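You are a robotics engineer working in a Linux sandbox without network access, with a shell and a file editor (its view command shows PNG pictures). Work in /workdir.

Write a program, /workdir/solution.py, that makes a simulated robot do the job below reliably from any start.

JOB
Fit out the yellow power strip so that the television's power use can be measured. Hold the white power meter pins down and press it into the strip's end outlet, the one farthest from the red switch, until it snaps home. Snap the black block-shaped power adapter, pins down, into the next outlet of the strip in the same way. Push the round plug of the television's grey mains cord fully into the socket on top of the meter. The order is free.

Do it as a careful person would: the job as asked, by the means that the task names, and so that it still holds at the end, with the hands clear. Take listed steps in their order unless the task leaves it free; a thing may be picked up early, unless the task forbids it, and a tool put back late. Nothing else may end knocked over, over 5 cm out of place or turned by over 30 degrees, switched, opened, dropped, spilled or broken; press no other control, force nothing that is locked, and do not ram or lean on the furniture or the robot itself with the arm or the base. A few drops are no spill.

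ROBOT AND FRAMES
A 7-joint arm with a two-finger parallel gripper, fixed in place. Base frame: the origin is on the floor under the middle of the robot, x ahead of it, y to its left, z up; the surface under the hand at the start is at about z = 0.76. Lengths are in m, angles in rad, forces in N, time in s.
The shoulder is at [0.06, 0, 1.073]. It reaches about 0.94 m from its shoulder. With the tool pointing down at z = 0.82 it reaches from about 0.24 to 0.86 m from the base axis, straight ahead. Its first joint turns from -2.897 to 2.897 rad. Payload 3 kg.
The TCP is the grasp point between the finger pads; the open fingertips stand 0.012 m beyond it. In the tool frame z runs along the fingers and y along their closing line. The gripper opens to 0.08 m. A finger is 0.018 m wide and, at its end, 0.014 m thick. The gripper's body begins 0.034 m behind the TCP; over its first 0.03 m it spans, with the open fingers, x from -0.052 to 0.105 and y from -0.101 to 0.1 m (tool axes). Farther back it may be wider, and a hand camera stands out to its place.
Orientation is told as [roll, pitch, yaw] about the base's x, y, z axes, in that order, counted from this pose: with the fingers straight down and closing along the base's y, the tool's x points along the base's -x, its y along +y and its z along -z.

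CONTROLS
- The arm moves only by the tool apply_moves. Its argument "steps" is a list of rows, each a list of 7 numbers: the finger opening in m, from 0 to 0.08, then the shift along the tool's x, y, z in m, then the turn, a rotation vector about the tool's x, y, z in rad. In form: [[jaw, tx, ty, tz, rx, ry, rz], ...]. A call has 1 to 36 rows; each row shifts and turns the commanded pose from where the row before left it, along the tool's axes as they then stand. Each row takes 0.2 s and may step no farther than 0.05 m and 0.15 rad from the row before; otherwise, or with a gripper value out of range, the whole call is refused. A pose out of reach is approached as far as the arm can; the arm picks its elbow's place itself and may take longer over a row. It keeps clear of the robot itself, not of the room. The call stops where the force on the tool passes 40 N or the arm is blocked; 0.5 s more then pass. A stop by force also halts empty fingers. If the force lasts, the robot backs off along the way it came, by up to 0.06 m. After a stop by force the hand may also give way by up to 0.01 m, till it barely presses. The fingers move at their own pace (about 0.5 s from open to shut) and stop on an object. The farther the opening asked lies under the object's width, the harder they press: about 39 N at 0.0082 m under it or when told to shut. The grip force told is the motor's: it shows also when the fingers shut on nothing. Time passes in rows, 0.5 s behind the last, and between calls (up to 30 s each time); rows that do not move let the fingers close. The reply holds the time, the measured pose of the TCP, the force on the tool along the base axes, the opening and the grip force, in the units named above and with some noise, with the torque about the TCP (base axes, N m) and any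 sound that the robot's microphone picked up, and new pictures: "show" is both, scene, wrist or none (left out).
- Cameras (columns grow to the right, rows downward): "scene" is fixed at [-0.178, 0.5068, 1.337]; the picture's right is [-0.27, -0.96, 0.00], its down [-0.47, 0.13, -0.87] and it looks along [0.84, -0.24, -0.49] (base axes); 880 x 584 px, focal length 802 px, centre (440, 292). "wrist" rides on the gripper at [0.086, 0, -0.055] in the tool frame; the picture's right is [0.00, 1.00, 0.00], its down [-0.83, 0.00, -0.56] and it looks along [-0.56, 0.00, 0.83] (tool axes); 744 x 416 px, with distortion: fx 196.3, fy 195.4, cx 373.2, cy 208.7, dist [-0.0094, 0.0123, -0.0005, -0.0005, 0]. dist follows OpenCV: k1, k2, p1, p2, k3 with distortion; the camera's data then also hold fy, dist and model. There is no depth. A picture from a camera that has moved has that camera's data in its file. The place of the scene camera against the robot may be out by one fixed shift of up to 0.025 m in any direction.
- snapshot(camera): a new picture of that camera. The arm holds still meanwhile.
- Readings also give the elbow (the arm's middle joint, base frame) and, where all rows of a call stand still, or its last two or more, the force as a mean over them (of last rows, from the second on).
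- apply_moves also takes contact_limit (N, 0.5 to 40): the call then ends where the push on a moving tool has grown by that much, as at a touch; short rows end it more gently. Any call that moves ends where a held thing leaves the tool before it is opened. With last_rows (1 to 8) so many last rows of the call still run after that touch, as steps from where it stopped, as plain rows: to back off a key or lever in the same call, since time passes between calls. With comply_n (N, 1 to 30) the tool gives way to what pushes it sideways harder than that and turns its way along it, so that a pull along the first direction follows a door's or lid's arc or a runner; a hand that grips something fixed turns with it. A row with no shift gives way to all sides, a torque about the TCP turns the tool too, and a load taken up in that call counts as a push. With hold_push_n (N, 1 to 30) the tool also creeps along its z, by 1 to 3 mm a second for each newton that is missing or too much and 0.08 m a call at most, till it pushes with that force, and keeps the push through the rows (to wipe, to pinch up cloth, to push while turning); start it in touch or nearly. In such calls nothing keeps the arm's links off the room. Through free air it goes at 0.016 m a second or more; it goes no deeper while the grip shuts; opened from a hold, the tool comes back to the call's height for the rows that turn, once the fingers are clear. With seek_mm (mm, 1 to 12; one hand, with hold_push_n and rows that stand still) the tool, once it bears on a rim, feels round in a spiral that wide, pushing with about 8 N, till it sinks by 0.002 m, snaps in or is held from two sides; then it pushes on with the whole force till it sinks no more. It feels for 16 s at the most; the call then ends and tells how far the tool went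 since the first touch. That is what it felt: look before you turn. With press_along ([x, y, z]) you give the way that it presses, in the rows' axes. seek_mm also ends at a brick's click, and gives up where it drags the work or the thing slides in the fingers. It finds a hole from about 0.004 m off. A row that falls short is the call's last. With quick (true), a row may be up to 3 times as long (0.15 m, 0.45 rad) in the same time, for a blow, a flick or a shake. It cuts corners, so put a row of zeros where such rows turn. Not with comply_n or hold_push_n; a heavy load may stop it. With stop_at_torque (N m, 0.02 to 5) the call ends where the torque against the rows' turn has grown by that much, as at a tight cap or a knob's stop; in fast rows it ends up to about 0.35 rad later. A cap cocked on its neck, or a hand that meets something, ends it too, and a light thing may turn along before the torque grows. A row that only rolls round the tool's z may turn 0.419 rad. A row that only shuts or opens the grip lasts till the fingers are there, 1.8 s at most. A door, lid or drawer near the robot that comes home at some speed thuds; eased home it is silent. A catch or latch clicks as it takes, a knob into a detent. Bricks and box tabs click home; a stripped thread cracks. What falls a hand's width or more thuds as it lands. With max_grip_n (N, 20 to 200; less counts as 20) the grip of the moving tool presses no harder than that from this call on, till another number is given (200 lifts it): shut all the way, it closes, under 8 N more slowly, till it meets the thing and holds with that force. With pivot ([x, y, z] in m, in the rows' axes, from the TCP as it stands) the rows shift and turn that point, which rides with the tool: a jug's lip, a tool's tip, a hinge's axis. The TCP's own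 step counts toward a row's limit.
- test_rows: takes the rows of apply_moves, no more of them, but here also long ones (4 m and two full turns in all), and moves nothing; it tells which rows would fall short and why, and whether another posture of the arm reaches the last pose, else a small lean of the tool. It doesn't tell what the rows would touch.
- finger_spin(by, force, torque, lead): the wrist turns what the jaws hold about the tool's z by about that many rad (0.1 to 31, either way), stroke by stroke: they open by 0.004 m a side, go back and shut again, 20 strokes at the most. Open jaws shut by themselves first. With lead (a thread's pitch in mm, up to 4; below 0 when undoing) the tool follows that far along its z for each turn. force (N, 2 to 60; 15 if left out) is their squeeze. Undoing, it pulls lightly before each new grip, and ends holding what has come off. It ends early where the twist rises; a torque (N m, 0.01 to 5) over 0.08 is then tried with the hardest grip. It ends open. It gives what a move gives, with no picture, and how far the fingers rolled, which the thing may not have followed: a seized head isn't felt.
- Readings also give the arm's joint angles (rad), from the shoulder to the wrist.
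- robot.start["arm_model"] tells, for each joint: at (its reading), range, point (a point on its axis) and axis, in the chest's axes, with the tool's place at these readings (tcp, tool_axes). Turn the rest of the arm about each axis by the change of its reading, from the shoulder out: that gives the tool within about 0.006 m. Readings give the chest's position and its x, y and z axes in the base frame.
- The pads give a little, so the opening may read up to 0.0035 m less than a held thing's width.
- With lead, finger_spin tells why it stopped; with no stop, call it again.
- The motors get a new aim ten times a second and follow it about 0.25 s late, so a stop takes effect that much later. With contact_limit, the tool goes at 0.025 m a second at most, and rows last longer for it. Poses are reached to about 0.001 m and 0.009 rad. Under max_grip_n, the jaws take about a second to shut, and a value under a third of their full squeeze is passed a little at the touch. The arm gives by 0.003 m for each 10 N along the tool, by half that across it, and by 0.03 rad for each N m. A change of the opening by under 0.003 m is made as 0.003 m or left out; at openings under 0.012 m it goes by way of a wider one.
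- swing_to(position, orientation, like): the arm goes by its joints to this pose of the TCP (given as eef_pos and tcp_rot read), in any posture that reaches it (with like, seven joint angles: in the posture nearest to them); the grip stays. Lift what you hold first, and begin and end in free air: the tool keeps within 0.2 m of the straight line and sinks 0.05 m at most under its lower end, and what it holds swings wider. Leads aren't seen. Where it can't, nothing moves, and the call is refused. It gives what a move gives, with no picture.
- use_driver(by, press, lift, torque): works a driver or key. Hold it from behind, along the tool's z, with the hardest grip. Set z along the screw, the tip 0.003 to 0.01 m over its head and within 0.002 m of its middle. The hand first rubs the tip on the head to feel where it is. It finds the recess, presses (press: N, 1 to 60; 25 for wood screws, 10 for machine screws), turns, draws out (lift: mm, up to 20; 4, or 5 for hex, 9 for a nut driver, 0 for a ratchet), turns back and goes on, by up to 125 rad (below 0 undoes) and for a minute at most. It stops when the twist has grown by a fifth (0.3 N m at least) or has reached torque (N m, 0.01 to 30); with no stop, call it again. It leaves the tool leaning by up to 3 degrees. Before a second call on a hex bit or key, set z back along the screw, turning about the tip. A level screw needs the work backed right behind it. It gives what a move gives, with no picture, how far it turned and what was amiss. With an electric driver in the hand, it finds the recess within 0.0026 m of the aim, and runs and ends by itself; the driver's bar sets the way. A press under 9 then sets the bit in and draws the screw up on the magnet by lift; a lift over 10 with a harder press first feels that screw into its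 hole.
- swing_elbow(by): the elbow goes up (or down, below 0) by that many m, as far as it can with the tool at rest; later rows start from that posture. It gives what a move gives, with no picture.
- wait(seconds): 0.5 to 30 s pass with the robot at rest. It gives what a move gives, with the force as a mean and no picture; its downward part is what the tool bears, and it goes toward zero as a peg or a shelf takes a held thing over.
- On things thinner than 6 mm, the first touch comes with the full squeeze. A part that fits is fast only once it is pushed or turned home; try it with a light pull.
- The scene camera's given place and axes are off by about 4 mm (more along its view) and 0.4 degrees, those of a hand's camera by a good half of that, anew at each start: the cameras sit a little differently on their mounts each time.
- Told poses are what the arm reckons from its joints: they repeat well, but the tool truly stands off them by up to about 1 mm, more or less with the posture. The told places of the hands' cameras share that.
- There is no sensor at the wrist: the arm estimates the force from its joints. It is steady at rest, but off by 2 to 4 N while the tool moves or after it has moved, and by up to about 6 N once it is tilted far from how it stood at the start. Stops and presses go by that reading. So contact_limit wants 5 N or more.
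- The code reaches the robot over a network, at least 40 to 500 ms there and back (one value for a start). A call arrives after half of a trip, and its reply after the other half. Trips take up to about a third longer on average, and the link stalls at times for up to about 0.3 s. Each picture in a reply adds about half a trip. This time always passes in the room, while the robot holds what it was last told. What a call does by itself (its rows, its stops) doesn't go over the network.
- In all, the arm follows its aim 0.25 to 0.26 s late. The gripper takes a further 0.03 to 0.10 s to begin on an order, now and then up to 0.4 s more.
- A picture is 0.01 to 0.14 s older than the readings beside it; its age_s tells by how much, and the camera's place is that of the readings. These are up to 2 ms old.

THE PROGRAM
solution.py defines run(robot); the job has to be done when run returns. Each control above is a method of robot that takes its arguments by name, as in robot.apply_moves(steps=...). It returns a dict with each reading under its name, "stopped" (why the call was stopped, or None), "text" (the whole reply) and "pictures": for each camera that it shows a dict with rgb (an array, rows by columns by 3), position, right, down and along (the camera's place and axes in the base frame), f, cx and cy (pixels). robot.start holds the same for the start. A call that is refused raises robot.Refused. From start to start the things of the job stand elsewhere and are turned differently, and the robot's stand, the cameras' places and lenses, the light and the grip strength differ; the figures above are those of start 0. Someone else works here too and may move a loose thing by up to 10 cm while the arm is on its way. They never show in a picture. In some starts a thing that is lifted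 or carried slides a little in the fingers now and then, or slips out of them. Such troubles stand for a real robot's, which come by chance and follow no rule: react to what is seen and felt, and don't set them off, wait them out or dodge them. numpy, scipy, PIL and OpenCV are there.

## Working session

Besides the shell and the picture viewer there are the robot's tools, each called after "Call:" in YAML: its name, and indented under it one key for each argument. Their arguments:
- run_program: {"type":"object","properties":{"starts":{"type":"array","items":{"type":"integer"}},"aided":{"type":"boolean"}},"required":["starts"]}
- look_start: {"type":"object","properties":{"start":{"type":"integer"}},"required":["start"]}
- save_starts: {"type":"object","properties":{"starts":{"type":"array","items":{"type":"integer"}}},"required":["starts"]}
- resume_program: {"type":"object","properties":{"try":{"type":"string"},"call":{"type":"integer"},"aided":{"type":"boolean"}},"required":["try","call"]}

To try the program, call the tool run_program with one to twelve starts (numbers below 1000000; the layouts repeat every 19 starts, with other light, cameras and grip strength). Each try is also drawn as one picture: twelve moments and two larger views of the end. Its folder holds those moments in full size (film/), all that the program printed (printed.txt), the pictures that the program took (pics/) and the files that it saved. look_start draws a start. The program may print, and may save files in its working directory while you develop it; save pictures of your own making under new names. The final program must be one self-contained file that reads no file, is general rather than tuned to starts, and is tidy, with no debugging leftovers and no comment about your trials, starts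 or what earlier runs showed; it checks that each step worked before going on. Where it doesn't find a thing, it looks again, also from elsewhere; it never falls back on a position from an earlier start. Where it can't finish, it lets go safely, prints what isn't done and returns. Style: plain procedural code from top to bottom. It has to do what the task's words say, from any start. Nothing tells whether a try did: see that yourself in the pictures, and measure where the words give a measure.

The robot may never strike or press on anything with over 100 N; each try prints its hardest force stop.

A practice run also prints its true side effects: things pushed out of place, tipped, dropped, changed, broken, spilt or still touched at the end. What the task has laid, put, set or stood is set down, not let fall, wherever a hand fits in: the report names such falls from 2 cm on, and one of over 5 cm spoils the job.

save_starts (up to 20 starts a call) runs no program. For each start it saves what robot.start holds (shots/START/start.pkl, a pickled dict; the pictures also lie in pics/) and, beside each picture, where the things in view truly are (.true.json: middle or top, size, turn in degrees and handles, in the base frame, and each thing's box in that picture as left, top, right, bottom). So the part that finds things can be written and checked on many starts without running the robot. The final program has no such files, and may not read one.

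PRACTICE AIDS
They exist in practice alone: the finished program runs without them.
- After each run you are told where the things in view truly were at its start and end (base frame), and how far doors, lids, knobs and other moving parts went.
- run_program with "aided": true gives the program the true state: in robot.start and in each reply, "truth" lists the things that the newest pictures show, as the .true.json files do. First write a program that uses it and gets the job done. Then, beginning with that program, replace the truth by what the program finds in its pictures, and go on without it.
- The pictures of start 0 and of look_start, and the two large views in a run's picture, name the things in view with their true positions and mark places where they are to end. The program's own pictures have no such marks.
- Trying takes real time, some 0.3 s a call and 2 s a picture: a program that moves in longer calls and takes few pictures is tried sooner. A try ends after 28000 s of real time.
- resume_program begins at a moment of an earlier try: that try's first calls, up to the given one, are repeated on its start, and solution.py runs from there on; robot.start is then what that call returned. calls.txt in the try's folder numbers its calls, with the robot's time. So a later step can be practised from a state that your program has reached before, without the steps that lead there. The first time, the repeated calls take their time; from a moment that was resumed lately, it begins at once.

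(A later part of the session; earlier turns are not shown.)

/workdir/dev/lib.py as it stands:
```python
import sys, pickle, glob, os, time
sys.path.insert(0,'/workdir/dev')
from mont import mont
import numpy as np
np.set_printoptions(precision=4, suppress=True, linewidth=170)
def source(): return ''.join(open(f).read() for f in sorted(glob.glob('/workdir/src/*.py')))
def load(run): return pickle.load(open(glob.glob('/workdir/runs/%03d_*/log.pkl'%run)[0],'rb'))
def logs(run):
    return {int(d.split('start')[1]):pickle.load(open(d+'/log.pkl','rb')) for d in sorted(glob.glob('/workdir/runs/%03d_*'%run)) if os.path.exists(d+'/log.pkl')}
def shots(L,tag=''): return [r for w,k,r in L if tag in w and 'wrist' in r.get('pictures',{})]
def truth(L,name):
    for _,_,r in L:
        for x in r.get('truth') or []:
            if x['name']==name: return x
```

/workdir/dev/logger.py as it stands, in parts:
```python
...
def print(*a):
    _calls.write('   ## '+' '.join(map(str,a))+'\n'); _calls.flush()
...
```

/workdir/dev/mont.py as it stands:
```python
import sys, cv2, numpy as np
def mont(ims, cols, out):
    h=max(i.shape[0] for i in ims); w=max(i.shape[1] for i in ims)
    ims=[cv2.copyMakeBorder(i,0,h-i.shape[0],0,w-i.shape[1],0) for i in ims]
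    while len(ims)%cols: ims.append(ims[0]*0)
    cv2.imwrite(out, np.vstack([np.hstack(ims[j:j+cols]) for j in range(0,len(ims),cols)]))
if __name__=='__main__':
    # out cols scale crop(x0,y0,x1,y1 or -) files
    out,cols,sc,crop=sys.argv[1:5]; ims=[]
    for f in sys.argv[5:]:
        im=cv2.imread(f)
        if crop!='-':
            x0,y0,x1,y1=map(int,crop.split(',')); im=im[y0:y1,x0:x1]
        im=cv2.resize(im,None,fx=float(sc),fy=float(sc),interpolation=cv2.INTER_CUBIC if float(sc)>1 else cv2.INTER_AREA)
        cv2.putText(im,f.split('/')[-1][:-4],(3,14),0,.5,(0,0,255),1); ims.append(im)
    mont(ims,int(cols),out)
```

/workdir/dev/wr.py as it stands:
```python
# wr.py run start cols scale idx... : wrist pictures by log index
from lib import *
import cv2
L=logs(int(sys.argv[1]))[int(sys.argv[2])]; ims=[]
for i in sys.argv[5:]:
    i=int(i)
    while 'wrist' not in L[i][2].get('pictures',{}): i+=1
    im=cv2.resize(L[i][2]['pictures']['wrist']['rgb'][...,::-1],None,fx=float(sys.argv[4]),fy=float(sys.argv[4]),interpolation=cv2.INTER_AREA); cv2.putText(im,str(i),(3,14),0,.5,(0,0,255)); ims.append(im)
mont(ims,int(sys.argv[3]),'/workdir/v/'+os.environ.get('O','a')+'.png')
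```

Call:
run_program:
  starts: [3000,3001,3002,3003,3004,3005,3006,3007,3008,3009,3010,3011]
  aided: true

```text
start 3000: the program ran to its end; ended at 611 s after 317 calls; force stops 0; side effects: none; picture: runs/058_start3000/film.png
truly, at the start (base frame, m): second board outlet middle [0.493, 0.499, 0.794], turned -33.0 degrees; right board outlet middle [0.6, 0.429, 0.794], turned -33.0 degrees; television plug middle [0.508, 0.087, 0.789], turned -91.0 degrees; meter outlet middle [0.427, 0.266, 0.82], turned -52.0 degrees; meter reset key middle [0.416, 0.311, 0.81], slid to -0.0 (shut 0.0, open 0.001); meter mode key middle [0.402, 0.329, 0.804], slid to -0.0 (shut 0.0, open 0.001); power meter middle [0.409, 0.288, 0.782], turned -52.0 degrees; power adapter middle [0.379, 0.436, 0.791], turned -45.0 degrees; power board middle [0.479, 0.508, 0.777], turned -33.0 degrees
truly, at the end (base frame, m): television plug middle [0.602, 0.428, 0.857], turned -33.0 degrees; meter outlet middle [0.601, 0.427, 0.838], turned -33.0 degrees; meter reset key middle [0.576, 0.467, 0.84], slid to -0.0 (shut 0.0, open 0.001); meter mode key middle [0.556, 0.48, 0.84], slid to -0.0 (shut 0.0, open 0.001); power meter middle [0.571, 0.447, 0.809], turned -33.0 degrees; power adapter middle [0.49, 0.496, 0.811], turned -33.0 degrees; gamepad plug middle [0.756, 0.45, 0.791], turned -91.0 degrees; power board middle [0.478, 0.508, 0.777], turned -33.0 degrees; console power switch middle [0.862, 0.364, 0.832], slid to 0.012 (shut 0.0, open 0.012); gamepad cord middle [0.772, 0.524, 0.767]; console reset button middle [0.862, 0.332, 0.831], slid to -0.0 (shut 0.0, open 0.003); game cartridge middle [0.901, 0.403, 0.828], turned -91.0 degrees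; sixteen-bit game console middle [0.891, 0.403, 0.794], turned -91.0 degrees; phono plug middle [0.719, 0.665, 0.765], turned -37.0 degrees; adapter cord middle [0.785, 0.632, 0.771]; phono plug middle [0.731, 0.679, 0.765], turned -27.0 degrees
truly, parts that move: meter reset key slides from 0 (shut) to 1 (open) mm: -0 at the start, -0 to -0 on the way, -0 at the end; meter mode key slides from 0 (shut) to 1 (open) mm: -0 at the start, -0 to -0 on the way, -0 at the end; power board switch turns from -12 (shut) to 12 (open) degrees: 12 at the start, 12 to 12 on the way, 12 at the end; console power switch slides from 0 (shut) to 12 (open) mm: 12 at the start, 12 to 12 on the way, 12 at the end; console reset button slides from 0 (shut) to 3 (open) mm: -0 at the start, -0 to -0 on the way, -0 at the end; universal remote mute key slides from 0 (shut) to 1 (open) mm: -0 at the start, -0 to -0 on the way, -0 at the end; universal remote louder key slides from 0 (shut) to 1 (open) mm: -0 at the start, -0 to -0 on the way, -0 at the end; television remote power key slides from 0 (shut) to 1 (open) mm: -0 at the start, -0 to -0 on the way, -0 at the end

start 3001: the program ran to its end; ended at 613 s after 307 calls; force stops 0; side effects: none; picture: runs/058_start3001/film.png
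truly, at the start (base frame, m): second board outlet middle [0.493, 0.641, 0.794], turned -33.0 degrees; right board outlet middle [0.6, 0.571, 0.794], turned -33.0 degrees; television plug middle [0.548, 0.289, 0.793], turned 141.0 degrees; meter outlet middle [0.427, 0.407, 0.82], turned -52.0 degrees; meter reset key middle [0.416, 0.452, 0.81], slid to -0.0 (shut 0.0, open 0.001); meter mode key middle [0.402, 0.47, 0.804], slid to -0.0 (shut 0.0, open 0.001); power meter middle [0.409, 0.429, 0.782], turned -52.0 degrees; power adapter middle [0.379, 0.577, 0.791], turned -45.0 degrees
truly, at the end (base frame, m): television plug middle [0.602, 0.569, 0.857], turned -33.0 degrees; meter outlet middle [0.601, 0.568, 0.838], turned -33.0 degrees; meter reset key middle [0.576, 0.608, 0.84], slid to -0.0 (shut 0.0, open 0.001); meter mode key middle [0.556, 0.621, 0.84], slid to -0.0 (shut 0.0, open 0.001); power meter middle [0.571, 0.588, 0.809], turned -33.0 degrees; power adapter middle [0.49, 0.637, 0.811], turned -33.0 degrees; power board middle [0.478, 0.65, 0.777], turned -33.0 degrees; gamepad plug middle [0.756, 0.592, 0.791], turned -91.0 degrees; console power switch middle [0.862, 0.505, 0.832], slid to 0.012 (shut 0.0, open 0.012); gamepad cord middle [0.772, 0.665, 0.767]; game cartridge middle [0.901, 0.544, 0.828], turned -91.0 degrees; power board switch middle [0.347, 0.735, 0.796], turned to 12.0 degrees (shut -12.0, open 12.0); sixteen-bit game console middle [0.891, 0.544, 0.794], turned -91.0 degrees; phono plug middle [0.719, 0.806, 0.765], turned -37.0 degrees; adapter cord middle [0.785, 0.773, 0.771]; phono plug middle [0.731, 0.821, 0.765], turned -27.0 degrees
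truly, parts that move: meter reset key slides from 0 (shut) to 1 (open) mm: -0 at the start, -0 to -0 on the way, -0 at the end; meter mode key slides from 0 (shut) to 1 (open) mm: -0 at the start, -0 to -0 on the way, -0 at the end; power board switch turns from -12 (shut) to 12 (open) degrees: 12 at the start, 12 to 12 on the way, 12 at the end; console power switch slides from 0 (shut) to 12 (open) mm: 12 at the start, 12 to 12 on the way, 12 at the end; console reset button slides from 0 (shut) to 3 (open) mm: -0 at the start, -0 to -0 on the way, -0 at the end; television remote power key slides from 0 (shut) to 1 (open) mm: -0 at the start, -0 to -0 on the way, -0 at the end; television remote one key slides from 0 (shut) to 1 (open) mm: -0 at the start, -0 to -0 on the way, -0 at the end; television remote source key slides from 0 (shut) to 1 (open) mm: -0 at the start, -0 to -0 on the way, -0 at the end

start 3002: the program ran to its end; ended at 549 s after 276 calls; force stops 0; side effects: none; picture: runs/058_start3002/film.png
truly, at the start (base frame, m): second board outlet middle [0.493, 0.57, 0.794], turned -33.0 degrees; right board outlet middle [0.6, 0.5, 0.794], turned -33.0 degrees; television plug middle [0.626, 0.359, 0.783], turned 152.0 degrees; meter outlet middle [0.427, 0.336, 0.82], turned -52.0 degrees; meter reset key middle [0.416, 0.381, 0.81], slid to -0.0 (shut 0.0, open 0.001); meter mode key middle [0.402, 0.4, 0.804], slid to -0.0 (shut 0.0, open 0.001); power meter middle [0.409, 0.359, 0.782], turned -52.0 degrees; power adapter middle [0.379, 0.506, 0.791], turned -45.0 degrees; power board middle [0.479, 0.579, 0.777], turned -33.0 degrees; power board switch middle [0.348, 0.664, 0.796], turned to 12.0 degrees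 (shut -12.0, open 12.0)
truly, at the end (base frame, m): television plug middle [0.604, 0.499, 0.857], turned -32.0 degrees; meter outlet middle [0.604, 0.498, 0.838], turned -32.0 degrees; meter reset key middle [0.578, 0.538, 0.84], slid to -0.0 (shut 0.0, open 0.001); meter mode key middle [0.558, 0.551, 0.84], slid to -0.0 (shut 0.0, open 0.001); power meter middle [0.573, 0.518, 0.809], turned -32.0 degrees; power adapter middle [0.492, 0.566, 0.811], turned -33.0 degrees; gamepad plug middle [0.756, 0.521, 0.791], turned -91.0 degrees; power board middle [0.479, 0.578, 0.777], turned -33.0 degrees; console power switch middle [0.862, 0.434, 0.832], slid to 0.012 (shut 0.0, open 0.012); gamepad cord middle [0.772, 0.595, 0.767]; console reset button middle [0.862, 0.402, 0.831], slid to -0.0 (shut 0.0, open 0.003); game cartridge middle [0.901, 0.474, 0.828], turned -91.0 degrees; sixteen-bit game console middle [0.891, 0.474, 0.794], turned -91.0 degrees; phono plug middle [0.719, 0.736, 0.765], turned -37.0 degrees; adapter cord middle [0.785, 0.701, 0.771]; power board switch middle [0.348, 0.662, 0.796], turned to 12.0 degrees (shut -12.0, open 12.0)
truly, parts that move: meter reset key slides from 0 (shut) to 1 (open) mm: -0 at the start, -0 to -0 on the way, -0 at the end; meter mode key slides from 0 (shut) to 1 (open) mm: -0 at the start, -0 to -0 on the way, -0 at the end; power board switch turns from -12 (shut) to 12 (open) degrees: 12 at the start, 12 to 12 on the way, 12 at the end; console power switch slides from 0 (shut) to 12 (open) mm: 12 at the start, 12 to 12 on the way, 12 at the end; console reset button slides from 0 (shut) to 3 (open) mm: -0 at the start, -0 to -0 on the way, -0 at the end

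start 3003: the program ran to its end; ended at 475 s after 276 calls; force stops 0; side effects: none; picture: runs/058_start3003/film.png
truly, at the start (base frame, m): second board outlet middle [0.493, 0.57, 0.794], turned -33.0 degrees; right board outlet middle [0.6, 0.5, 0.794], turned -33.0 degrees; television plug middle [0.587, 0.216, 0.786], turned -72.0 degrees; meter outlet middle [0.427, 0.336, 0.82], turned -52.0 degrees; meter reset key middle [0.416, 0.381, 0.81], slid to -0.0 (shut 0.0, open 0.001); meter mode key middle [0.402, 0.4, 0.804], slid to -0.0 (shut 0.0, open 0.001); power meter middle [0.409, 0.359, 0.782], turned -52.0 degrees; power adapter middle [0.379, 0.506, 0.791], turned -45.0 degrees; power board middle [0.479, 0.579, 0.777], turned -33.0 degrees; power board switch middle [0.348, 0.664, 0.796], turned to 12.0 degrees (shut -12.0, open 12.0)
truly, at the end (base frame, m): television plug middle [0.604, 0.499, 0.858], turned -33.0 degrees; meter outlet middle [0.603, 0.498, 0.838], turned -33.0 degrees; meter reset key middle [0.578, 0.538, 0.84], slid to -0.0 (shut 0.0, open 0.001); meter mode key middle [0.558, 0.551, 0.84], slid to -0.0 (shut 0.0, open 0.001); power meter middle [0.573, 0.518, 0.809], turned -33.0 degrees; power adapter middle [0.492, 0.567, 0.811], turned -33.0 degrees; gamepad plug middle [0.756, 0.521, 0.791], turned -91.0 degrees; power board middle [0.479, 0.579, 0.777], turned -33.0 degrees; console power switch middle [0.862, 0.434, 0.832], slid to 0.012 (shut 0.0, open 0.012); gamepad cord middle [0.772, 0.595, 0.767]; game cartridge middle [0.901, 0.474, 0.828], turned -91.0 degrees; sixteen-bit game console middle [0.891, 0.474, 0.794], turned -91.0 degrees; phono plug middle [0.719, 0.736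, 0.765], turned -37.0 degrees; adapter cord middle [0.785, 0.702, 0.771]; power board switch middle [0.349, 0.664, 0.796], turned to 12.0 degrees (shut -12.0, open 12.0); phono plug middle [0.731, 0.75, 0.765], turned -27.0 degrees
truly, parts that move: meter reset key slides from 0 (shut) to 1 (open) mm: -0 at the start, -0 to -0 on the way, -0 at the end; meter mode key slides from 0 (shut) to 1 (open) mm: -0 at the start, -0 to -0 on the way, -0 at the end; power board switch turns from -12 (shut) to 12 (open) degrees: 12 at the start, 12 to 12 on the way, 12 at the end; console power switch slides from 0 (shut) to 12 (open) mm: 12 at the start, 12 to 12 on the way, 12 at the end; console reset button slides from 0 (shut) to 3 (open) mm: -0 at the start, -0 to -0 on the way, -0 at the end; television remote power key slides from 0 (shut) to 1 (open) mm: -0 at the start, -0 to -0 on the way, -0 at the end; television remote source key slides from 0 (shut) to 1 (open) mm: -0 at the start, -0 to -0 on the way, -0 at the end; television remote one key slides from 0 (shut) to 1 (open) mm: -0 at the start, -0 to -0 on the way, -0 at the end

start 3004: the program ran to its end; ended at 559 s after 308 calls; force stops 0; side effects: none; picture: runs/058_start3004/film.png
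truly, at the start (base frame, m): second board outlet middle [0.564, 0.57, 0.794], turned -33.0 degrees; right board outlet middle [0.671, 0.5, 0.794], turned -33.0 degrees; television plug middle [0.629, 0.297, 0.793], turned -51.0 degrees; meter outlet middle [0.498, 0.336, 0.82], turned -52.0 degrees
truly, at the end (base frame, m): television plug middle [0.675, 0.498, 0.858], turned -33.0 degrees; meter outlet middle [0.674, 0.498, 0.838], turned -33.0 degrees; meter reset key middle [0.648, 0.538, 0.84], slid to -0.0 (shut 0.0, open 0.001); meter mode key middle [0.628, 0.551, 0.84], slid to -0.0 (shut 0.0, open 0.001); power meter middle [0.643, 0.518, 0.809], turned -33.0 degrees; power adapter middle [0.562, 0.566, 0.811], turned -33.0 degrees; power board middle [0.55, 0.579, 0.777], turned -33.0 degrees; gamepad plug middle [0.826, 0.521, 0.791], turned -91.0 degrees; console power switch middle [0.933, 0.434, 0.832], slid to 0.012 (shut 0.0, open 0.012); gamepad cord middle [0.843, 0.595, 0.767]; game cartridge middle [0.972, 0.474, 0.828], turned -91.0 degrees; power board switch middle [0.419, 0.664, 0.796], turned to 12.0 degrees (shut -12.0, open 12.0); sixteen-bit game console middle [0.962, 0.474, 0.794], turned -91.0 degrees; phono plug middle [0.789, 0.736, 0.765], turned -37.0 degrees; adapter cord middle [0.856, 0.702, 0.771]; phono plug middle [0.802, 0.75, 0.765], turned -27.0 degrees
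truly, parts that move: power board switch turns from -12 (shut) to 12 (open) degrees: 12 at the start, 12 to 12 on the way, 12 at the end; meter mode key slides from 0 (shut) to 1 (open) mm: -0 at the start, -0 to -0 on the way, -0 at the end; meter reset key slides from 0 (shut) to 1 (open) mm: -0 at the start, -0 to -0 on the way, -0 at the end; universal remote mute key slides from 0 (shut) to 1 (open) mm: -0 at the start, -0 to -0 on the way, -0 at the end; console power switch slides from 0 (shut) to 12 (open) mm: 12 at the start, 12 to 12 on the way, 12 at the end; console reset button slides from 0 (shut) to 3 (open) mm: -0 at the start, -0 to -0 on the way, -0 at the end; television remote power key slides from 0 (shut) to 1 (open) mm: -0 at the start, -0 to -0 on the way, -0 at the end; television remote source key slides from 0 (shut) to 1 (open) mm: -0 at the start, -0 to -0 on the way, -0 at the end

start 3005: the program ran to its end; ended at 552 s after 320 calls; force stops 0; side effects: none; picture: runs/058_start3005/film.png
truly, at the start (base frame, m): second board outlet middle [0.493, 0.57, 0.794], turned -33.0 degrees; right board outlet middle [0.6, 0.5, 0.794], turned -33.0 degrees; television plug middle [0.774, 0.25, 0.793], turned 108.0 degrees; meter outlet middle [0.427, 0.337, 0.82], turned -52.0 degrees; light pen plug middle [0.732, 0.168, 0.767], turned 45.0 degrees; power meter middle [0.409, 0.359, 0.782], turned -52.0 degrees; meter reset key middle [0.416, 0.382, 0.81], slid to -0.0 (shut 0.0, open 0.001)
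truly, at the end (base frame, m): television plug middle [0.605, 0.5, 0.858], turned -33.0 degrees; meter outlet middle [0.603, 0.499, 0.838], turned -33.0 degrees; meter reset key middle [0.578, 0.539, 0.84], slid to -0.0 (shut 0.0, open 0.001); meter mode key middle [0.558, 0.552, 0.84], slid to -0.0 (shut 0.0, open 0.001); power meter middle [0.573, 0.519, 0.809], turned -33.0 degrees; power adapter middle [0.492, 0.568, 0.811], turned -33.0 degrees; gamepad plug middle [0.756, 0.521, 0.791], turned -91.0 degrees; power board middle [0.479, 0.58, 0.777], turned -33.0 degrees; console power switch middle [0.862, 0.435, 0.832], slid to 0.012 (shut 0.0, open 0.012); gamepad cord middle [0.772, 0.595, 0.767]; console reset button middle [0.862, 0.403, 0.831], slid to -0.0 (shut 0.0, open 0.003); game cartridge middle [0.901, 0.474, 0.828], turned -91.0 degrees; sixteen-bit game console middle [0.891, 0.474, 0.794], turned -91.0 degrees; phono plug middle [0.718, 0.736, 0.765], turned -37.0 degrees; adapter cord middle [0.785, 0.703, 0.771]; power board switch middle [0.348, 0.664, 0.796], turned to 12.0 degrees (shut -12.0, open 12.0)
truly, parts that move: meter reset key slides from 0 (shut) to 1 (open) mm: -0 at the start, -0 to -0 on the way, -0 at the end; television remote power key slides from 0 (shut) to 1 (open) mm: -0 at the start, -0 to -0 on the way, -0 at the end; meter mode key slides from 0 (shut) to 1 (open) mm: -0 at the start, -0 to -0 on the way, -0 at the end; television remote source key slides from 0 (shut) to 1 (open) mm: -0 at the start, -0 to -0 on the way, -0 at the end; console reset button slides from 0 (shut) to 3 (open) mm: -0 at the start, -0 to -0 on the way, -0 at the end; console power switch slides from 0 (shut) to 12 (open) mm: 12 at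 the start, 12 to 12 on the way, 12 at the end; television remote one key slides from 0 (shut) to 1 (open) mm: -0 at the start, -0 to -0 on the way, -0 at the end; power board switch turns from -12 (shut) to 12 (open) degrees: 12 at the start, 12 to 12 on the way, 12 at the end

start 3006: the program ran to its end; ended at 1005 s after 448 calls; force stops 0; side effects: none; picture: runs/058_start3006/film.png
truly, at the start (base frame, m): second board outlet middle [0.563, 0.57, 0.794], turned -33.0 degrees; right board outlet middle [0.671, 0.5, 0.794], turned -33.0 degrees; television plug middle [0.636, 0.241, 0.784], turned -172.0 degrees; meter outlet middle [0.497, 0.337, 0.82], turned -52.0 degrees; power adapter middle [0.45, 0.506, 0.791], turned -45.0 degrees; meter mode key middle [0.472, 0.4, 0.804], slid to -0.0 (shut 0.0, open 0.001); meter reset key middle [0.487, 0.382, 0.81], slid to -0.0 (shut 0.0, open 0.001); power meter middle [0.48, 0.359, 0.782], turned -52.0 degrees; power board switch middle [0.418, 0.664, 0.796], turned to 12.0 degrees (shut -12.0, open 12.0)
truly, at the end (base frame, m): television plug middle [0.674, 0.499, 0.857], turned -33.0 degrees; meter outlet middle [0.674, 0.499, 0.838], turned -33.0 degrees; meter reset key middle [0.648, 0.539, 0.84], slid to -0.0 (shut 0.0, open 0.001); meter mode key middle [0.628, 0.552, 0.84], slid to -0.0 (shut 0.0, open 0.001); power meter middle [0.643, 0.519, 0.809], turned -33.0 degrees; power adapter middle [0.562, 0.567, 0.811], turned -33.0 degrees; power board middle [0.549, 0.58, 0.777], turned -33.0 degrees; gamepad plug middle [0.826, 0.521, 0.791], turned -91.0 degrees; console power switch middle [0.933, 0.435, 0.832], slid to 0.012 (shut 0.0, open 0.012); gamepad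 cord middle [0.843, 0.595, 0.767]; console reset button middle [0.932, 0.403, 0.831], slid to -0.0 (shut 0.0, open 0.003); game cartridge middle [0.971, 0.474, 0.828], turned -91.0 degrees; sixteen-bit game console middle [0.961, 0.474, 0.794], turned -91.0 degrees; phono plug middle [0.789, 0.736, 0.765], turned -37.0 degrees; adapter cord middle [0.856, 0.703, 0.771]; phono plug middle [0.802, 0.75, 0.765], turned -27.0 degrees
truly, parts that move: meter mode key slides from 0 (shut) to 1 (open) mm: -0 at the start, -0 to -0 on the way, -0 at the end; meter reset key slides from 0 (shut) to 1 (open) mm: -0 at the start, -0 to -0 on the way, -0 at the end; power board switch turns from -12 (shut) to 12 (open) degrees: 12 at the start, 12 to 12 on the way, 12 at the end; console power switch slides from 0 (shut) to 12 (open) mm: 12 at the start, 12 to 12 on the way, 12 at the end; console reset button slides from 0 (shut) to 3 (open) mm: -0 at the start, -0 to -0 on the way, -0 at the end; television remote power key slides from 0 (shut) to 1 (open) mm: -0 at the start, -0 to -0 on the way, -0 at the end; television remote source key slides from 0 (shut) to 1 (open) mm: -0 at the start, -0 to -0 on the way, -0 at the end; television remote two key slides from 0 (shut) to 1 (open) mm: -0 at the start, -0 to -0 on the way, -0 at the end

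start 3007: the program ran to its end; ended at 546 s after 308 calls; force stops 0; side effects: none; picture: runs/058_start3007/film.png
truly, at the start (base frame, m): second board outlet middle [0.528, 0.605, 0.794], turned -33.0 degrees; right board outlet middle [0.636, 0.536, 0.794], turned -33.0 degrees; television plug middle [0.695, 0.335, 0.794], turned 168.0 degrees; meter outlet middle [0.462, 0.372, 0.82], turned -52.0 degrees; meter mode key middle [0.437, 0.435, 0.804], slid to -0.0 (shut 0.0, open 0.001); meter reset key middle [0.452, 0.417, 0.81], slid to -0.0 (shut 0.0, open 0.001); power adapter middle [0.414, 0.542, 0.791], turned -45.0 degrees; power meter middle [0.445, 0.394, 0.782], turned -52.0 degrees; power board switch middle [0.383, 0.699, 0.796], turned to 12.0 degrees (shut -12.0, open 12.0); power board middle [0.514, 0.614, 0.777], turned -33.0 degrees
truly, at the end (base frame, m): television plug middle [0.64, 0.536, 0.857], turned -33.0 degrees; meter outlet middle [0.639, 0.536, 0.838], turned -33.0 degrees; meter reset key middle [0.614, 0.575, 0.84], slid to -0.0 (shut 0.0, open 0.001); meter mode key middle [0.594, 0.588, 0.84], slid to -0.0 (shut 0.0, open 0.001); power meter middle [0.609, 0.555, 0.809], turned -33.0 degrees; power adapter middle [0.527, 0.603, 0.811], turned -33.0 degrees; power board middle [0.515, 0.615, 0.777], turned -33.0 degrees; gamepad plug middle [0.791, 0.556, 0.791], turned -91.0 degrees; console power switch middle [0.898, 0.47, 0.832], slid to 0.012 (shut 0.0, open 0.012); gamepad cord middle [0.808, 0.63, 0.767]; console reset button middle [0.897, 0.438, 0.831], slid to -0.0 (shut 0.0, open 0.003); game cartridge middle [0.936, 0.509, 0.828], turned -91.0 degrees; power board switch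 middle [0.383, 0.699, 0.796], turned to 12.0 degrees (shut -12.0, open 12.0); sixteen-bit game console middle [0.926, 0.509, 0.794], turned -91.0 degrees; phono plug middle [0.754, 0.771, 0.765], turned -37.0 degrees; adapter cord middle [0.82, 0.737, 0.771]
truly, parts that move: meter mode key slides from 0 (shut) to 1 (open) mm: -0 at the start, -0 to -0 on the way, -0 at the end; meter reset key slides from 0 (shut) to 1 (open) mm: -0 at the start, -0 to -0 on the way, -0 at the end; power board switch turns from -12 (shut) to 12 (open) degrees: 12 at the start, 12 to 12 on the way, 12 at the end; console power switch slides from 0 (shut) to 12 (open) mm: 12 at the start, 12 to 12 on the way, 12 at the end; console reset button slides from 0 (shut) to 3 (open) mm: -0 at the start, -0 to -0 on the way, -0 at the end; television remote power key slides from 0 (shut) to 1 (open) mm: -0 at the start, -0 to -0 on the way, -0 at the end; television remote source key slides from 0 (shut) to 1 (open) mm: -0 at the start, -0 to -0 on the way, -0 at the end; television remote one key slides from 0 (shut) to 1 (open) mm: -0 at the start, -0 to -0 on the way, -0 at the end

start 3008: the program ran to its end; ended at 723 s after 380 calls; force stops 0; side effects: power board was pushed out of place; picture: runs/058_start3008/film.png
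truly, at the start (base frame, m): second board outlet middle [0.457, 0.535, 0.794], turned -33.0 degrees; right board outlet middle [0.565, 0.465, 0.794], turned -33.0 degrees; television plug middle [0.54, 0.331, 0.783], turned 62.0 degrees; meter outlet middle [0.391, 0.301, 0.82], turned -52.0 degrees; meter reset key middle [0.381, 0.346, 0.81], slid to -0.0 (shut 0.0, open 0.001); power meter middle [0.374, 0.323, 0.782], turned -52.0 degrees; meter mode key middle [0.366, 0.365, 0.804], slid to -0.0 (shut 0.0, open 0.001); power adapter middle [0.343, 0.471, 0.791], turned -45.0 degrees
truly, at the end (base frame, m): television plug middle [0.605, 0.511, 0.857], turned -31.0 degrees; meter outlet middle [0.605, 0.51, 0.838], turned -31.0 degrees; meter reset key middle [0.578, 0.549, 0.84], slid to -0.0 (shut 0.0, open 0.001); meter mode key middle [0.557, 0.561, 0.84], slid to -0.0 (shut 0.0, open 0.001); power meter middle [0.573, 0.529, 0.809], turned -31.0 degrees; power adapter middle [0.49, 0.574, 0.811], turned -30.0 degrees; gamepad plug middle [0.72, 0.486, 0.791], turned -91.0 degrees; power board middle [0.477, 0.585, 0.777], turned -30.0 degrees; gamepad cord middle [0.741, 0.571, 0.767]; console power switch middle [0.827, 0.399, 0.832], slid to 0.012 (shut 0.0, open 0.012); console reset button middle [0.826, 0.367, 0.831], slid to -0.0 (shut 0.0, open 0.003); game cartridge middle [0.865, 0.439, 0.828], turned -91.0 degrees; phono plug middle [0.683, 0.701, 0.765], turned -37.0 degrees; adapter cord middle [0.754, 0.678, 0.773]; phono plug middle [0.696, 0.715, 0.765], turned -27.0 degrees; sixteen-bit game console middle [0.855, 0.439, 0.794], turned -91.0 degrees
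truly, parts that move: meter reset key slides from 0 (shut) to 1 (open) mm: -0 at the start, -0 to -0 on the way, -0 at the end; meter mode key slides from 0 (shut) to 1 (open) mm: -0 at the start, -0 to -0 on the way, -0 at the end; power board switch turns from -12 (shut) to 12 (open) degrees: 12 at the start, 12 to 12 on the way, 12 at the end; console power switch slides from 0 (shut) to 12 (open) mm: 12 at the start, 12 to 12 on the way, 12 at the end; console reset button slides from 0 (shut) to 3 (open) mm: -0 at the start, -0 to -0 on the way, -0 at the end; universal remote mute key slides from 0 (shut) to 1 (open) mm: -0 at the start, -0 to -0 on the way, -0 at the end; universal remote louder key slides from 0 (shut) to 1 (open) mm: -0 at the start, -0 to -0 on the way, -0 at the end; universal remote av key slides from 0 (shut) to 1 (open) mm: -0 at the start, -0 to -0 on the way, -0 at the end

start 3009: the program ran to its end; ended at 469 s after 264 calls; force stops 0; side effects: none; picture: runs/058_start3009/film.png
truly, at the start (base frame, m): second board outlet middle [0.493, 0.57, 0.794], turned -33.0 degrees; right board outlet middle [0.6, 0.5, 0.794], turned -33.0 degrees; television plug middle [0.601, 0.347, 0.783], turned 63.0 degrees; meter outlet middle [0.427, 0.337, 0.82], turned -52.0 degrees; meter reset key middle [0.416, 0.382, 0.81], slid to -0.0 (shut 0.0, open 0.001); power meter middle [0.409, 0.359, 0.782], turned -52.0 degrees; meter mode key middle [0.402, 0.4, 0.804], slid to -0.0 (shut 0.0, open 0.001); power adapter middle [0.379, 0.506, 0.791], turned -45.0 degrees
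truly, at the end (base frame, m): television plug middle [0.604, 0.497, 0.857], turned -32.0 degrees; meter outlet middle [0.603, 0.496, 0.838], turned -32.0 degrees; meter reset key middle [0.578, 0.535, 0.84], slid to -0.0 (shut 0.0, open 0.001); meter mode key middle [0.557, 0.548, 0.84], slid to -0.0 (shut 0.0, open 0.001); power meter middle [0.573, 0.515, 0.809], turned -32.0 degrees; power adapter middle [0.492, 0.564, 0.811], turned -33.0 degrees; gamepad plug middle [0.756, 0.521, 0.791], turned -91.0 degrees; power board middle [0.48, 0.577, 0.777], turned -33.0 degrees; console power switch middle [0.862, 0.435, 0.832], slid to 0.012 (shut 0.0, open 0.012); gamepad cord middle [0.772, 0.595, 0.767]; console reset button middle [0.862, 0.403, 0.831], slid to -0.0 (shut 0.0, open 0.003); game cartridge middle [0.901, 0.474, 0.828], turned -91.0 degrees; sixteen-bit game console middle [0.891, 0.474, 0.794], turned -91.0 degrees; phono plug middle [0.718, 0.736, 0.765], turned -37.0 degrees; adapter cord middle [0.785, 0.701, 0.771]; phono plug middle [0.731, 0.75, 0.765], turned -27.0 degrees
truly, parts that move: meter reset key slides from 0 (shut) to 1 (open) mm: -0 at the start, -0 to -0 on the way, -0 at the end; meter mode key slides from 0 (shut) to 1 (open) mm: -0 at the start, -0 to -0 on the way, -0 at the end; power board switch turns from -12 (shut) to 12 (open) degrees: 12 at the start, 12 to 12 on the way, 12 at the end; console power switch slides from 0 (shut) to 12 (open) mm: 12 at the start, 12 to 12 on the way, 12 at the end; console reset button slides from 0 (shut) to 3 (open) mm: -0 at the start, -0 to -0 on the way, -0 at the end; universal remote mute key slides from 0 (shut) to 1 (open) mm: -0 at the start, -0 to -0 on the way, -0 at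 the end; universal remote louder key slides from 0 (shut) to 1 (open) mm: -0 at the start, -0 to -0 on the way, -0 at the end; television remote power key slides from 0 (shut) to 1 (open) mm: -0 at the start, -0 to -0 on the way, -0 at the end

start 3010: the program ran to its end; ended at 522 s after 290 calls; force stops 0; side effects: none; picture: runs/058_start3010/film.png
truly, at the start (base frame, m): second board outlet middle [0.493, 0.57, 0.794], turned -33.0 degrees; right board outlet middle [0.6, 0.5, 0.794], turned -33.0 degrees; television plug middle [0.745, 0.271, 0.793], turned 78.0 degrees; meter outlet middle [0.427, 0.336, 0.82], turned -52.0 degrees; light pen plug middle [0.732, 0.168, 0.767], turned 45.0 degrees
truly, at the end (base frame, m): television plug middle [0.604, 0.498, 0.857], turned -33.0 degrees; meter outlet middle [0.603, 0.497, 0.838], turned -33.0 degrees; meter reset key middle [0.578, 0.537, 0.84], slid to -0.0 (shut 0.0, open 0.001); meter mode key middle [0.558, 0.55, 0.84], slid to -0.0 (shut 0.0, open 0.001); power meter middle [0.573, 0.517, 0.809], turned -33.0 degrees; power adapter middle [0.491, 0.565, 0.811], turned -33.0 degrees; gamepad plug middle [0.756, 0.521, 0.791], turned -91.0 degrees; power board middle [0.479, 0.578, 0.777], turned -33.0 degrees; console power switch middle [0.862, 0.434, 0.832], slid to 0.012 (shut 0.0, open 0.012); gamepad cord middle [0.772, 0.595, 0.767]; console reset button middle [0.862, 0.402, 0.831], slid to -0.0 (shut 0.0, open 0.003); game cartridge middle [0.901, 0.474, 0.828], turned -91.0 degrees; sixteen-bit game console middle [0.891, 0.474, 0.794], turned -91.0 degrees; phono plug middle [0.719, 0.736, 0.765], turned -37.0 degrees; adapter cord middle [0.785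, 0.701, 0.771]; power board switch middle [0.348, 0.663, 0.796], turned to 12.0 degrees (shut -12.0, open 12.0)
truly, parts that move: meter reset key slides from 0 (shut) to 1 (open) mm: -0 at the start, -0 to -0 on the way, -0 at the end; meter mode key slides from 0 (shut) to 1 (open) mm: -0 at the start, -0 to -0 on the way, -0 at the end; console reset button slides from 0 (shut) to 3 (open) mm: -0 at the start, -0 to -0 on the way, -0 at the end; console power switch slides from 0 (shut) to 12 (open) mm: 12 at the start, 12 to 12 on the way, 12 at the end; television remote power key slides from 0 (shut) to 1 (open) mm: -0 at the start, -0 to -0 on the way, -0 at the end; television remote one key slides from 0 (shut) to 1 (open) mm: -0 at the start, -0 to -0 on the way, -0 at the end; television remote source key slides from 0 (shut) to 1 (open) mm: -0 at the start, -0 to -0 on the way, -0 at the end; power board switch turns from -12 (shut) to 12 (open) degrees: 12 at the start, 12 to 12 on the way, 12 at the end

start 3011: the program ran to its end; ended at 638 s after 359 calls; force stops 0; side effects: none; picture: runs/058_start3011/film.png
truly, at the start (base frame, m): second board outlet middle [0.528, 0.535, 0.794], turned -33.0 degrees; right board outlet middle [0.635, 0.465, 0.794], turned -33.0 degrees; television plug middle [0.664, 0.383, 0.793], turned -105.0 degrees; meter outlet middle [0.462, 0.301, 0.82], turned -52.0 degrees
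truly, at the end (base frame, m): television plug middle [0.638, 0.463, 0.857], turned -33.0 degrees; meter outlet middle [0.637, 0.462, 0.838], turned -33.0 degrees; meter reset key middle [0.612, 0.502, 0.84], slid to -0.0 (shut 0.0, open 0.001); meter mode key middle [0.592, 0.515, 0.84], slid to -0.0 (shut 0.0, open 0.001); power meter middle [0.607, 0.482, 0.809], turned -33.0 degrees; power adapter middle [0.526, 0.531, 0.811], turned -33.0 degrees; gamepad plug middle [0.791, 0.486, 0.791], turned -91.0 degrees; power board middle [0.513, 0.543, 0.777], turned -33.0 degrees; console power switch middle [0.897, 0.399, 0.832], slid to 0.012 (shut 0.0, open 0.012); gamepad cord middle [0.808, 0.56, 0.767]; console reset button middle [0.897, 0.367, 0.831], slid to -0.0 (shut 0.0, open 0.003); game cartridge middle [0.936, 0.439, 0.828], turned -91.0 degrees; phono plug middle [0.752, 0.699, 0.765], turned -35.0 degrees; sixteen-bit game console middle [0.926, 0.439, 0.794], turned -91.0 degrees; adapter cord middle [0.816, 0.669, 0.771]; phono plug middle [0.766, 0.715, 0.765], turned -26.0 degrees
truly, parts that move: meter reset key slides from 0 (shut) to 1 (open) mm: -0 at the start, -0 to -0 on the way, -0 at the end; meter mode key slides from 0 (shut) to 1 (open) mm: -0 at the start, -0 to -0 on the way, -0 at the end; console reset button slides from 0 (shut) to 3 (open) mm: -0 at the start, -0 to -0 on the way, -0 at the end; television remote power key slides from 0 (shut) to 1 (open) mm: -0 at the start, -0 to -0 on the way, -0 at the end; console power switch slides from 0 (shut) to 12 (open) mm: 12 at the start, 12 to 12 on the way, 12 at the end; power board switch turns from -12 (shut) to 12 (open) degrees: 12 at the start, 12 to 12 on the way, 12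 at the end; universal remote mute key slides from 0 (shut) to 1 (open) mm: -0 at the start, -0 to -0 on the way, -0 at the end; universal remote louder key slides from 0 (shut) to 1 (open) mm: -0 at the start, -0 to -0 on the way, -0 at the end
```

```bash
cd /workdir; for d in runs/058_*; do echo "== $d"; grep '## \(Starting\|While\|STRIP\|turn over\|tip up\|shove\|rock 0\)' $d/moves.txt | cut -c1-140; done; cat > dev/t68.py <<'E'
from lib import *
run,s,name=int(sys.argv[1]),int(sys.argv[2]),sys.argv[3]
L=pickle.load(open('/workdir/runs/%03d_start%d/log.pkl'%(run,s),'rb')); last=None
for i,(w,k,r) in enumerate(L):
    for x in r.get('truth') or []:
        if x['name']==name:
            c=np.array(x['centre'])
            if last is None or np.linalg.norm(c-last)>0.0025: print(i,w[:60],r['time_s'],c,x.get('yaw'),x.get('tilt')); last=c
E
cd dev; python3 t68.py 58 3008 'power board'
```

```text
== runs/058_start3000
   ## STRIP (array([0.6 , 0.43]), np.float64(-33.1))
== runs/058_start3001
   ## STRIP (array([0.599, 0.57 ]), np.float64(-32.9))
== runs/058_start3002
   ## STRIP (array([0.6  , 0.501]), np.float64(-32.7))
== runs/058_start3003
   ## STRIP (array([0.601, 0.5  ]), np.float64(-33.0))
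== runs/058_start3004
   ## STRIP (array([0.67, 0.5 ]), np.float64(-33.1))
== runs/058_start3005
   ## STRIP (array([0.601, 0.5  ]), np.float64(-32.9))
== runs/058_start3006
   ## STRIP (array([0.671, 0.5  ]), np.float64(-32.7))
   ## Starting afresh: the television plug cannot be made out in the fingers.
== runs/058_start3007
   ## STRIP (array([0.635, 0.536]), np.float64(-33.2))
== runs/058_start3008
   ## STRIP (array([0.564, 0.465]), np.float64(-32.9))
   ## Starting afresh: the power strip is no longer where it was.
   ## While putting it back: the adapter has swung in the fingers.
   ## STRIP False
   ## STRIP (array([0.6  , 0.512]), np.float64(-30.5))
== runs/058_start3009
   ## STRIP (array([0.599, 0.5  ]), np.float64(-33.0))
== runs/058_start3010
   ## STRIP (array([0.599, 0.499]), np.float64(-33.2))
== runs/058_start3011
   ## STRIP (array([0.637, 0.465]), np.float64(-33.0))
   ## Starting afresh: the adapter has swung in the fingers.
1 travel<look<guesses_for<find<advance<plug_in 5.8 [0.443 0.544 0.777] -33.0 0
51 transport<approach<insert<advance<plug_in 102.0 [0.448 0.549 0.777] -33.0 0
53 transport<approach<insert<advance<plug_in 105.2 [0.46  0.564 0.777] -31.0 0
55 transport<approach<insert<advance<plug_in 108.5 [0.47  0.578 0.777] -30.0 0
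57 transport<approach<insert<advance<plug_in 111.3 [0.476 0.586 0.777] -31.0 0
```

View /workdir/runs/058_start3008/film.png

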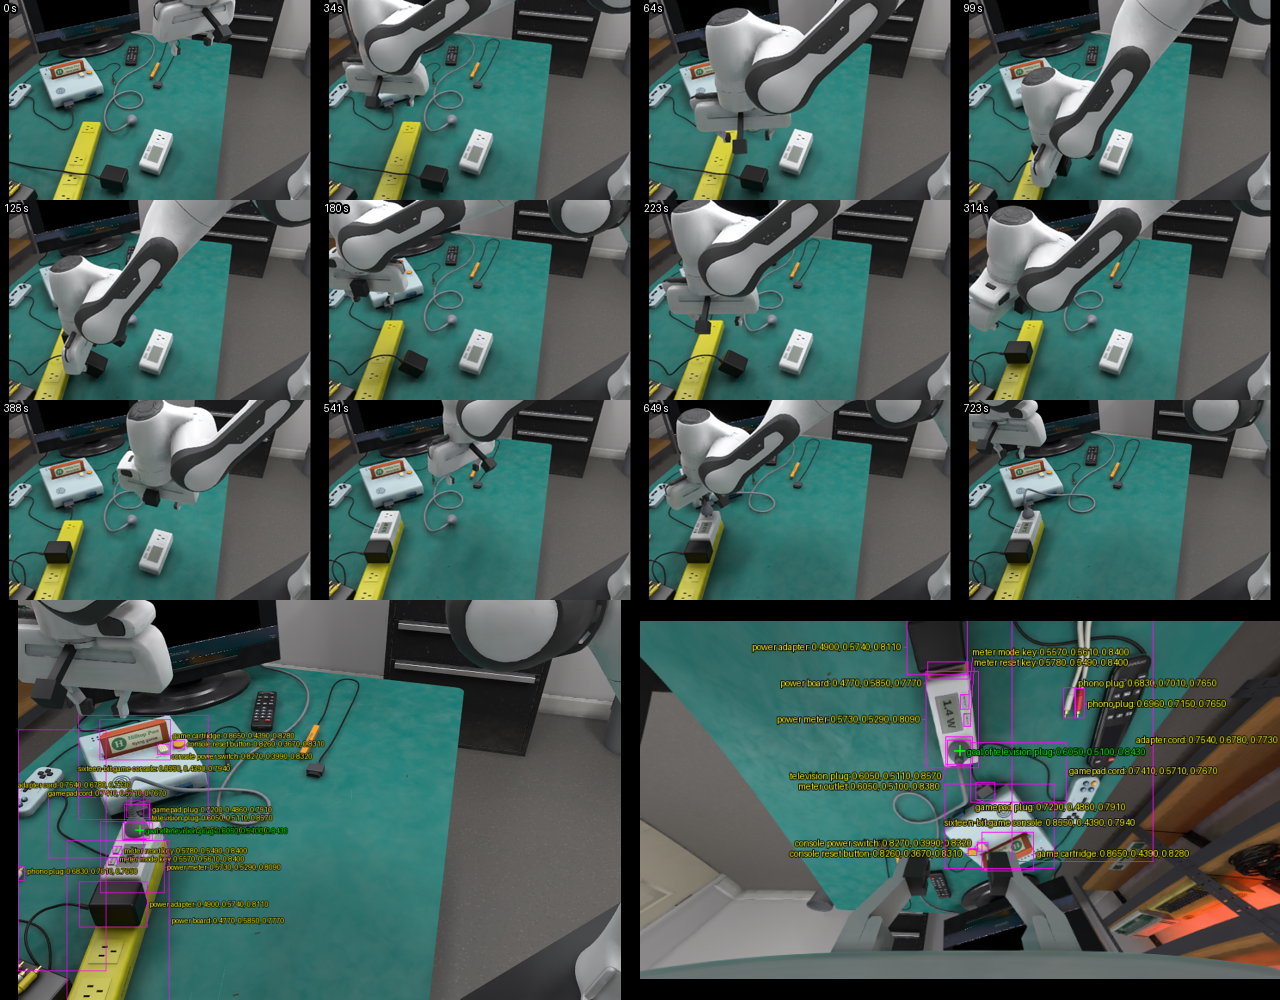

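```bash
cd /workdir; awk '/^4[4-9] /{p=1} /^70 /{p=0} p' runs/058_start3008/moves.txt | sed 's/ q\[[^]]*\]//; s/<approach<insert<advance<plug_in//' | cut -c1-190; cd dev; python3 t68.py 58 3008 'power adapter' | head -14; python3 wr.py 58 3008 4 0.5 47 48 50 52 54 56 58 60
```

```text
44 move<travel<take<advance<plug_in {} n3 | t88 p[0.3437, 0.4718, 0.8648] r[ 0.6  0.1 45.3] F[0.2, -2.7, 1.2] op0.0721  
45 look<take<advance<plug_in {'show': 'wrist'} n1 | t88 p[0.3437, 0.4714, 0.8642] r[ 0.6  0.1 45.3] F[-0.1, -2.9, 0.7] op0.0721  
   ## unmoved 0.98 [ 0.  0. -0. -3. -9. -1.]
46 move<take<advance<plug_in {'contact_limit': 10} n2 | t92 p[0.3434, 0.4718, 0.7949] r[ 0.6  0.2 44.8] F[0.4, 0.1, 1.0] op0.0721  
47 look<take<advance<plug_in {'show': 'wrist'} n1 | t93 p[0.3432, 0.4716, 0.7951] r[ 0.6  0.2 44.8] F[0.4, 0.1, 0.9] op0.0721  
   ## unmoved 1.0 [-0.  0.  1. 14. -7.  2.]
48 set_jaw<take<advance<plug_in {} n4 | t95 p[0.3435, 0.4711, 0.795] r[ 0.5  0.2 44.7] F[0.1, -0.3, 0.6] op0.0479  
   ## transport [0, 10, 14, 14, 14, 24, 28]
49 transport {'contact_limit': 12} n7 | t99 p[0.3899, 0.4974, 0.8246] r[ 0.4  0.  49.9] F[-2.2, -2.9, -2.0] op0.0479  
50 look<transport<approach<insert {'show': 'wrist'} n1 | t100 p[0.3898, 0.4974, 0.8246] r[ 0.4  0.  49.9] F[-2.2, -2.9, -1.9] op0.0479  
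   ## held 0.97 [-0.2 -0.7  0.  -0.1  0.3 -0.4]
   ## transport [29, 28, 42, 44]
51 transport {'contact_limit': 12} n4 | t102 p[0.4082, 0.5073, 0.8397] r[ 0.2  0.4 52.1] F[0.0, -5.5, -2.0] op0.0476  
52 look<transport<approach<insert {'show': 'wrist'} n1 | t103 p[0.4084, 0.5073, 0.8401] r[ 0.2  0.3 52.3] F[0.0, -5.4, -2.8] op0.0476  
   ## held 0.13 [ 0.1  0.2 -1.  -0.  -9.  -0. ]
   ## transport [44, 44, 45, 45]
53 transport {'contact_limit': 12} n3 | t105 p[0.4275, 0.5175, 0.8417] r[-0.1  0.2 54.1] F[-0.8, -2.9, -3.6] op0.0476  
54 look<transport<approach<insert {'show': 'wrist'} n1 | t106 p[0.4276, 0.5175, 0.8418] r[-0.1  0.1 54.1] F[-0.1, -2.4, -3.3] op0.0476  
   ## held 0.03 [-0.1 -0.  -0.1 -0.  15.6 -0. ]
   ## transport [46, 44, 45, 45]
55 transport {'contact_limit': 12} n3 | t108 p[0.4458, 0.5278, 0.8398] r[ 0.   0.7 56.3] F[-2.4, -3.4, -2.6] op0.0476  
56 look<transport<approach<insert {'show': 'wrist'} n1 | t110 p[0.446, 0.528, 0.8399] r[ 0.   0.4 56.3] F[-1.5, -2.3, -3.3] op0.0476  
   ## held 0.06 [ 0.   0.1 -0.4  0.  -7.7  0.1]
   ## transport [44, 45, 47]
57 transport {'contact_limit': 12} n2 | t111 p[0.4561, 0.5326, 0.8435] r[ 0.   0.3 57.4] F[-0.7, -2.9, -1.6] op0.0476  
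58 look<transport<approach<insert {'show': 'wrist'} n1 | t112 p[0.4559, 0.5327, 0.8434] r[ 0.   0.3 57.4] F[-0.4, -2.7, -2.0] op0.0476  
   ## held 0.04 [ 0.   0.  -0.1 -0.  20.4  0. ]
59 move<carry<transport<approach<insert {'contact_limit': 12} n1 | t114 p[0.4547, 0.5332, 0.8426] r[ 0.   0.2 57.5] F[-0.3, -1.8, -1.0] op0.0476  
   ## unmoved 0.98 [ 2. 10. -1.  2.  5.  3.]
   ## unmoved 0.11 [ 2.  5.  0.  4. -1.  7.]
   ## unmoved 0.08 [ 3. 11.  0. 12. -4. 33.]
   ## unmoved 0.08 [ 3. 11.  0. 12. -4. 33.]
   ## unmoved 0.06 [ 4.  6.  0.  7. -1. -7.]
   ## Starting afresh: the power strip is no longer where it was.
60 bear<put_back<plug_in {} n1 | t115 p[0.4548, 0.5331, 0.8425] r[ 0.   0.2 57.4] F[-0.2, -1.3, -1.2] op0.0476  
   ## transport [47, 49, 49, 49]
61 transport<set_down<put_back<plug_in {'contact_limit': 12} n3 | t117 p[0.4389, 0.5193, 0.845] r[ 0.5  0.6 55.4] F[2.2, -0.5, 0.5] op0.0476  
62 look<transport<set_down<put_back {'show': 'wrist'} n1 | t118 p[0.4386, 0.5195, 0.8447] r[ 0.5  0.6 55.4] F[2.1, -0.7, 0.3] op0.0476  
   ## held 0.07 [ 0.3  0.1 -0.2  0.  27.4  0. ]
   ## transport [49, 49, 49, 49]
63 transport<set_down<put_back<plug_in {'contact_limit': 12} n3 | t120 p[0.424, 0.5077, 0.8462] r[ 0.5  0.4 52.8] F[1.9, -1.3, -0.2] op0.0476  
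64 look<transport<set_down<put_back {'show': 'wrist'} n1 | t121 p[0.4241, 0.5076, 0.8461] r[ 0.5  0.5 52.8] F[1.9, -1.3, -0.2] op0.0476  
   ## held 0.66 [ 35.9  -0.1 -26.2   0.4 -52.1  -0.1]
   ## While putting it back: the adapter has swung in the fingers.
65 move<put_back<plug_in {'contact_limit': 5} n25 | t123 p[0.4241, 0.5078, 0.8387] r[ 0.5  0.5 52.8] F[1.4, -1.6, 0.1] op0.0476 stopped in row 3: the force on the tool changed by as much as 
66 set_jaw<let_go<put_back<plug_in {} n4 | t125 p[0.424, 0.5078, 0.8386] r[ 0.5  0.5 52.8] F[1.2, -1.8, 2.6] op0.0717  
67 move<let_go<put_back<plug_in {} n4 | t126 p[0.424, 0.5067, 0.9089] r[ 0.5  0.5 52.8] F[0.0, -1.9, 0.5] op0.0717  
68 set_jaw<put_back<plug_in {} n4 | t128 p[0.424, 0.5068, 0.9087] r[ 0.5  0.5 52.8] F[0.0, -2.0, 0.7] op0.0717  
69 move<put_back<plug_in {} n4 | t130 p[0.4245, 0.5067, 0.9787] r[ 0.5  0.5 52.8] F[2.2, -1.8, 1.6] op0.0717  
0 start 0.0 [0.343 0.471 0.791] -45.0 0
49 transport<approach<insert<advance<plug_in 98.7 [0.39  0.497 0.82 ] -40.0 0
51 transport<approach<insert<advance<plug_in 102.0 [0.405 0.504 0.793] -38.0 38
53 transport<approach<insert<advance<plug_in 105.2 [0.425 0.515 0.794] -36.0 38
55 transport<approach<insert<advance<plug_in 108.5 [0.443 0.525 0.793] -34.0 37
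57 transport<approach<insert<advance<plug_in 111.3 [0.454 0.529 0.797] -33.0 38
61 transport<set_down<put_back<plug_in 117.1 [0.436 0.516 0.798] -35.0 37
63 transport<set_down<put_back<plug_in 120.2 [0.421 0.505 0.799] -38.0 37
65 move<put_back<plug_in 123.1 [0.421 0.505 0.792] -38.0 37
66 set_jaw<let_go<put_back<plug_in 124.9 [0.421 0.507 0.79 ] -37.0 34
136 transport<approach<insert<advance<plug_in 256.2 [0.456 0.542 0.836] -34.0 16
138 transport<approach<insert<advance<plug_in 259.1 [0.469 0.555 0.836] -32.0 11
140 transport<approach<insert<advance<plug_in 262.2 [0.481 0.568 0.847] -31.0 4
142 transport<approach<insert<advance<plug_in 265.3 [0.489 0.575 0.849] -31.0 1
```

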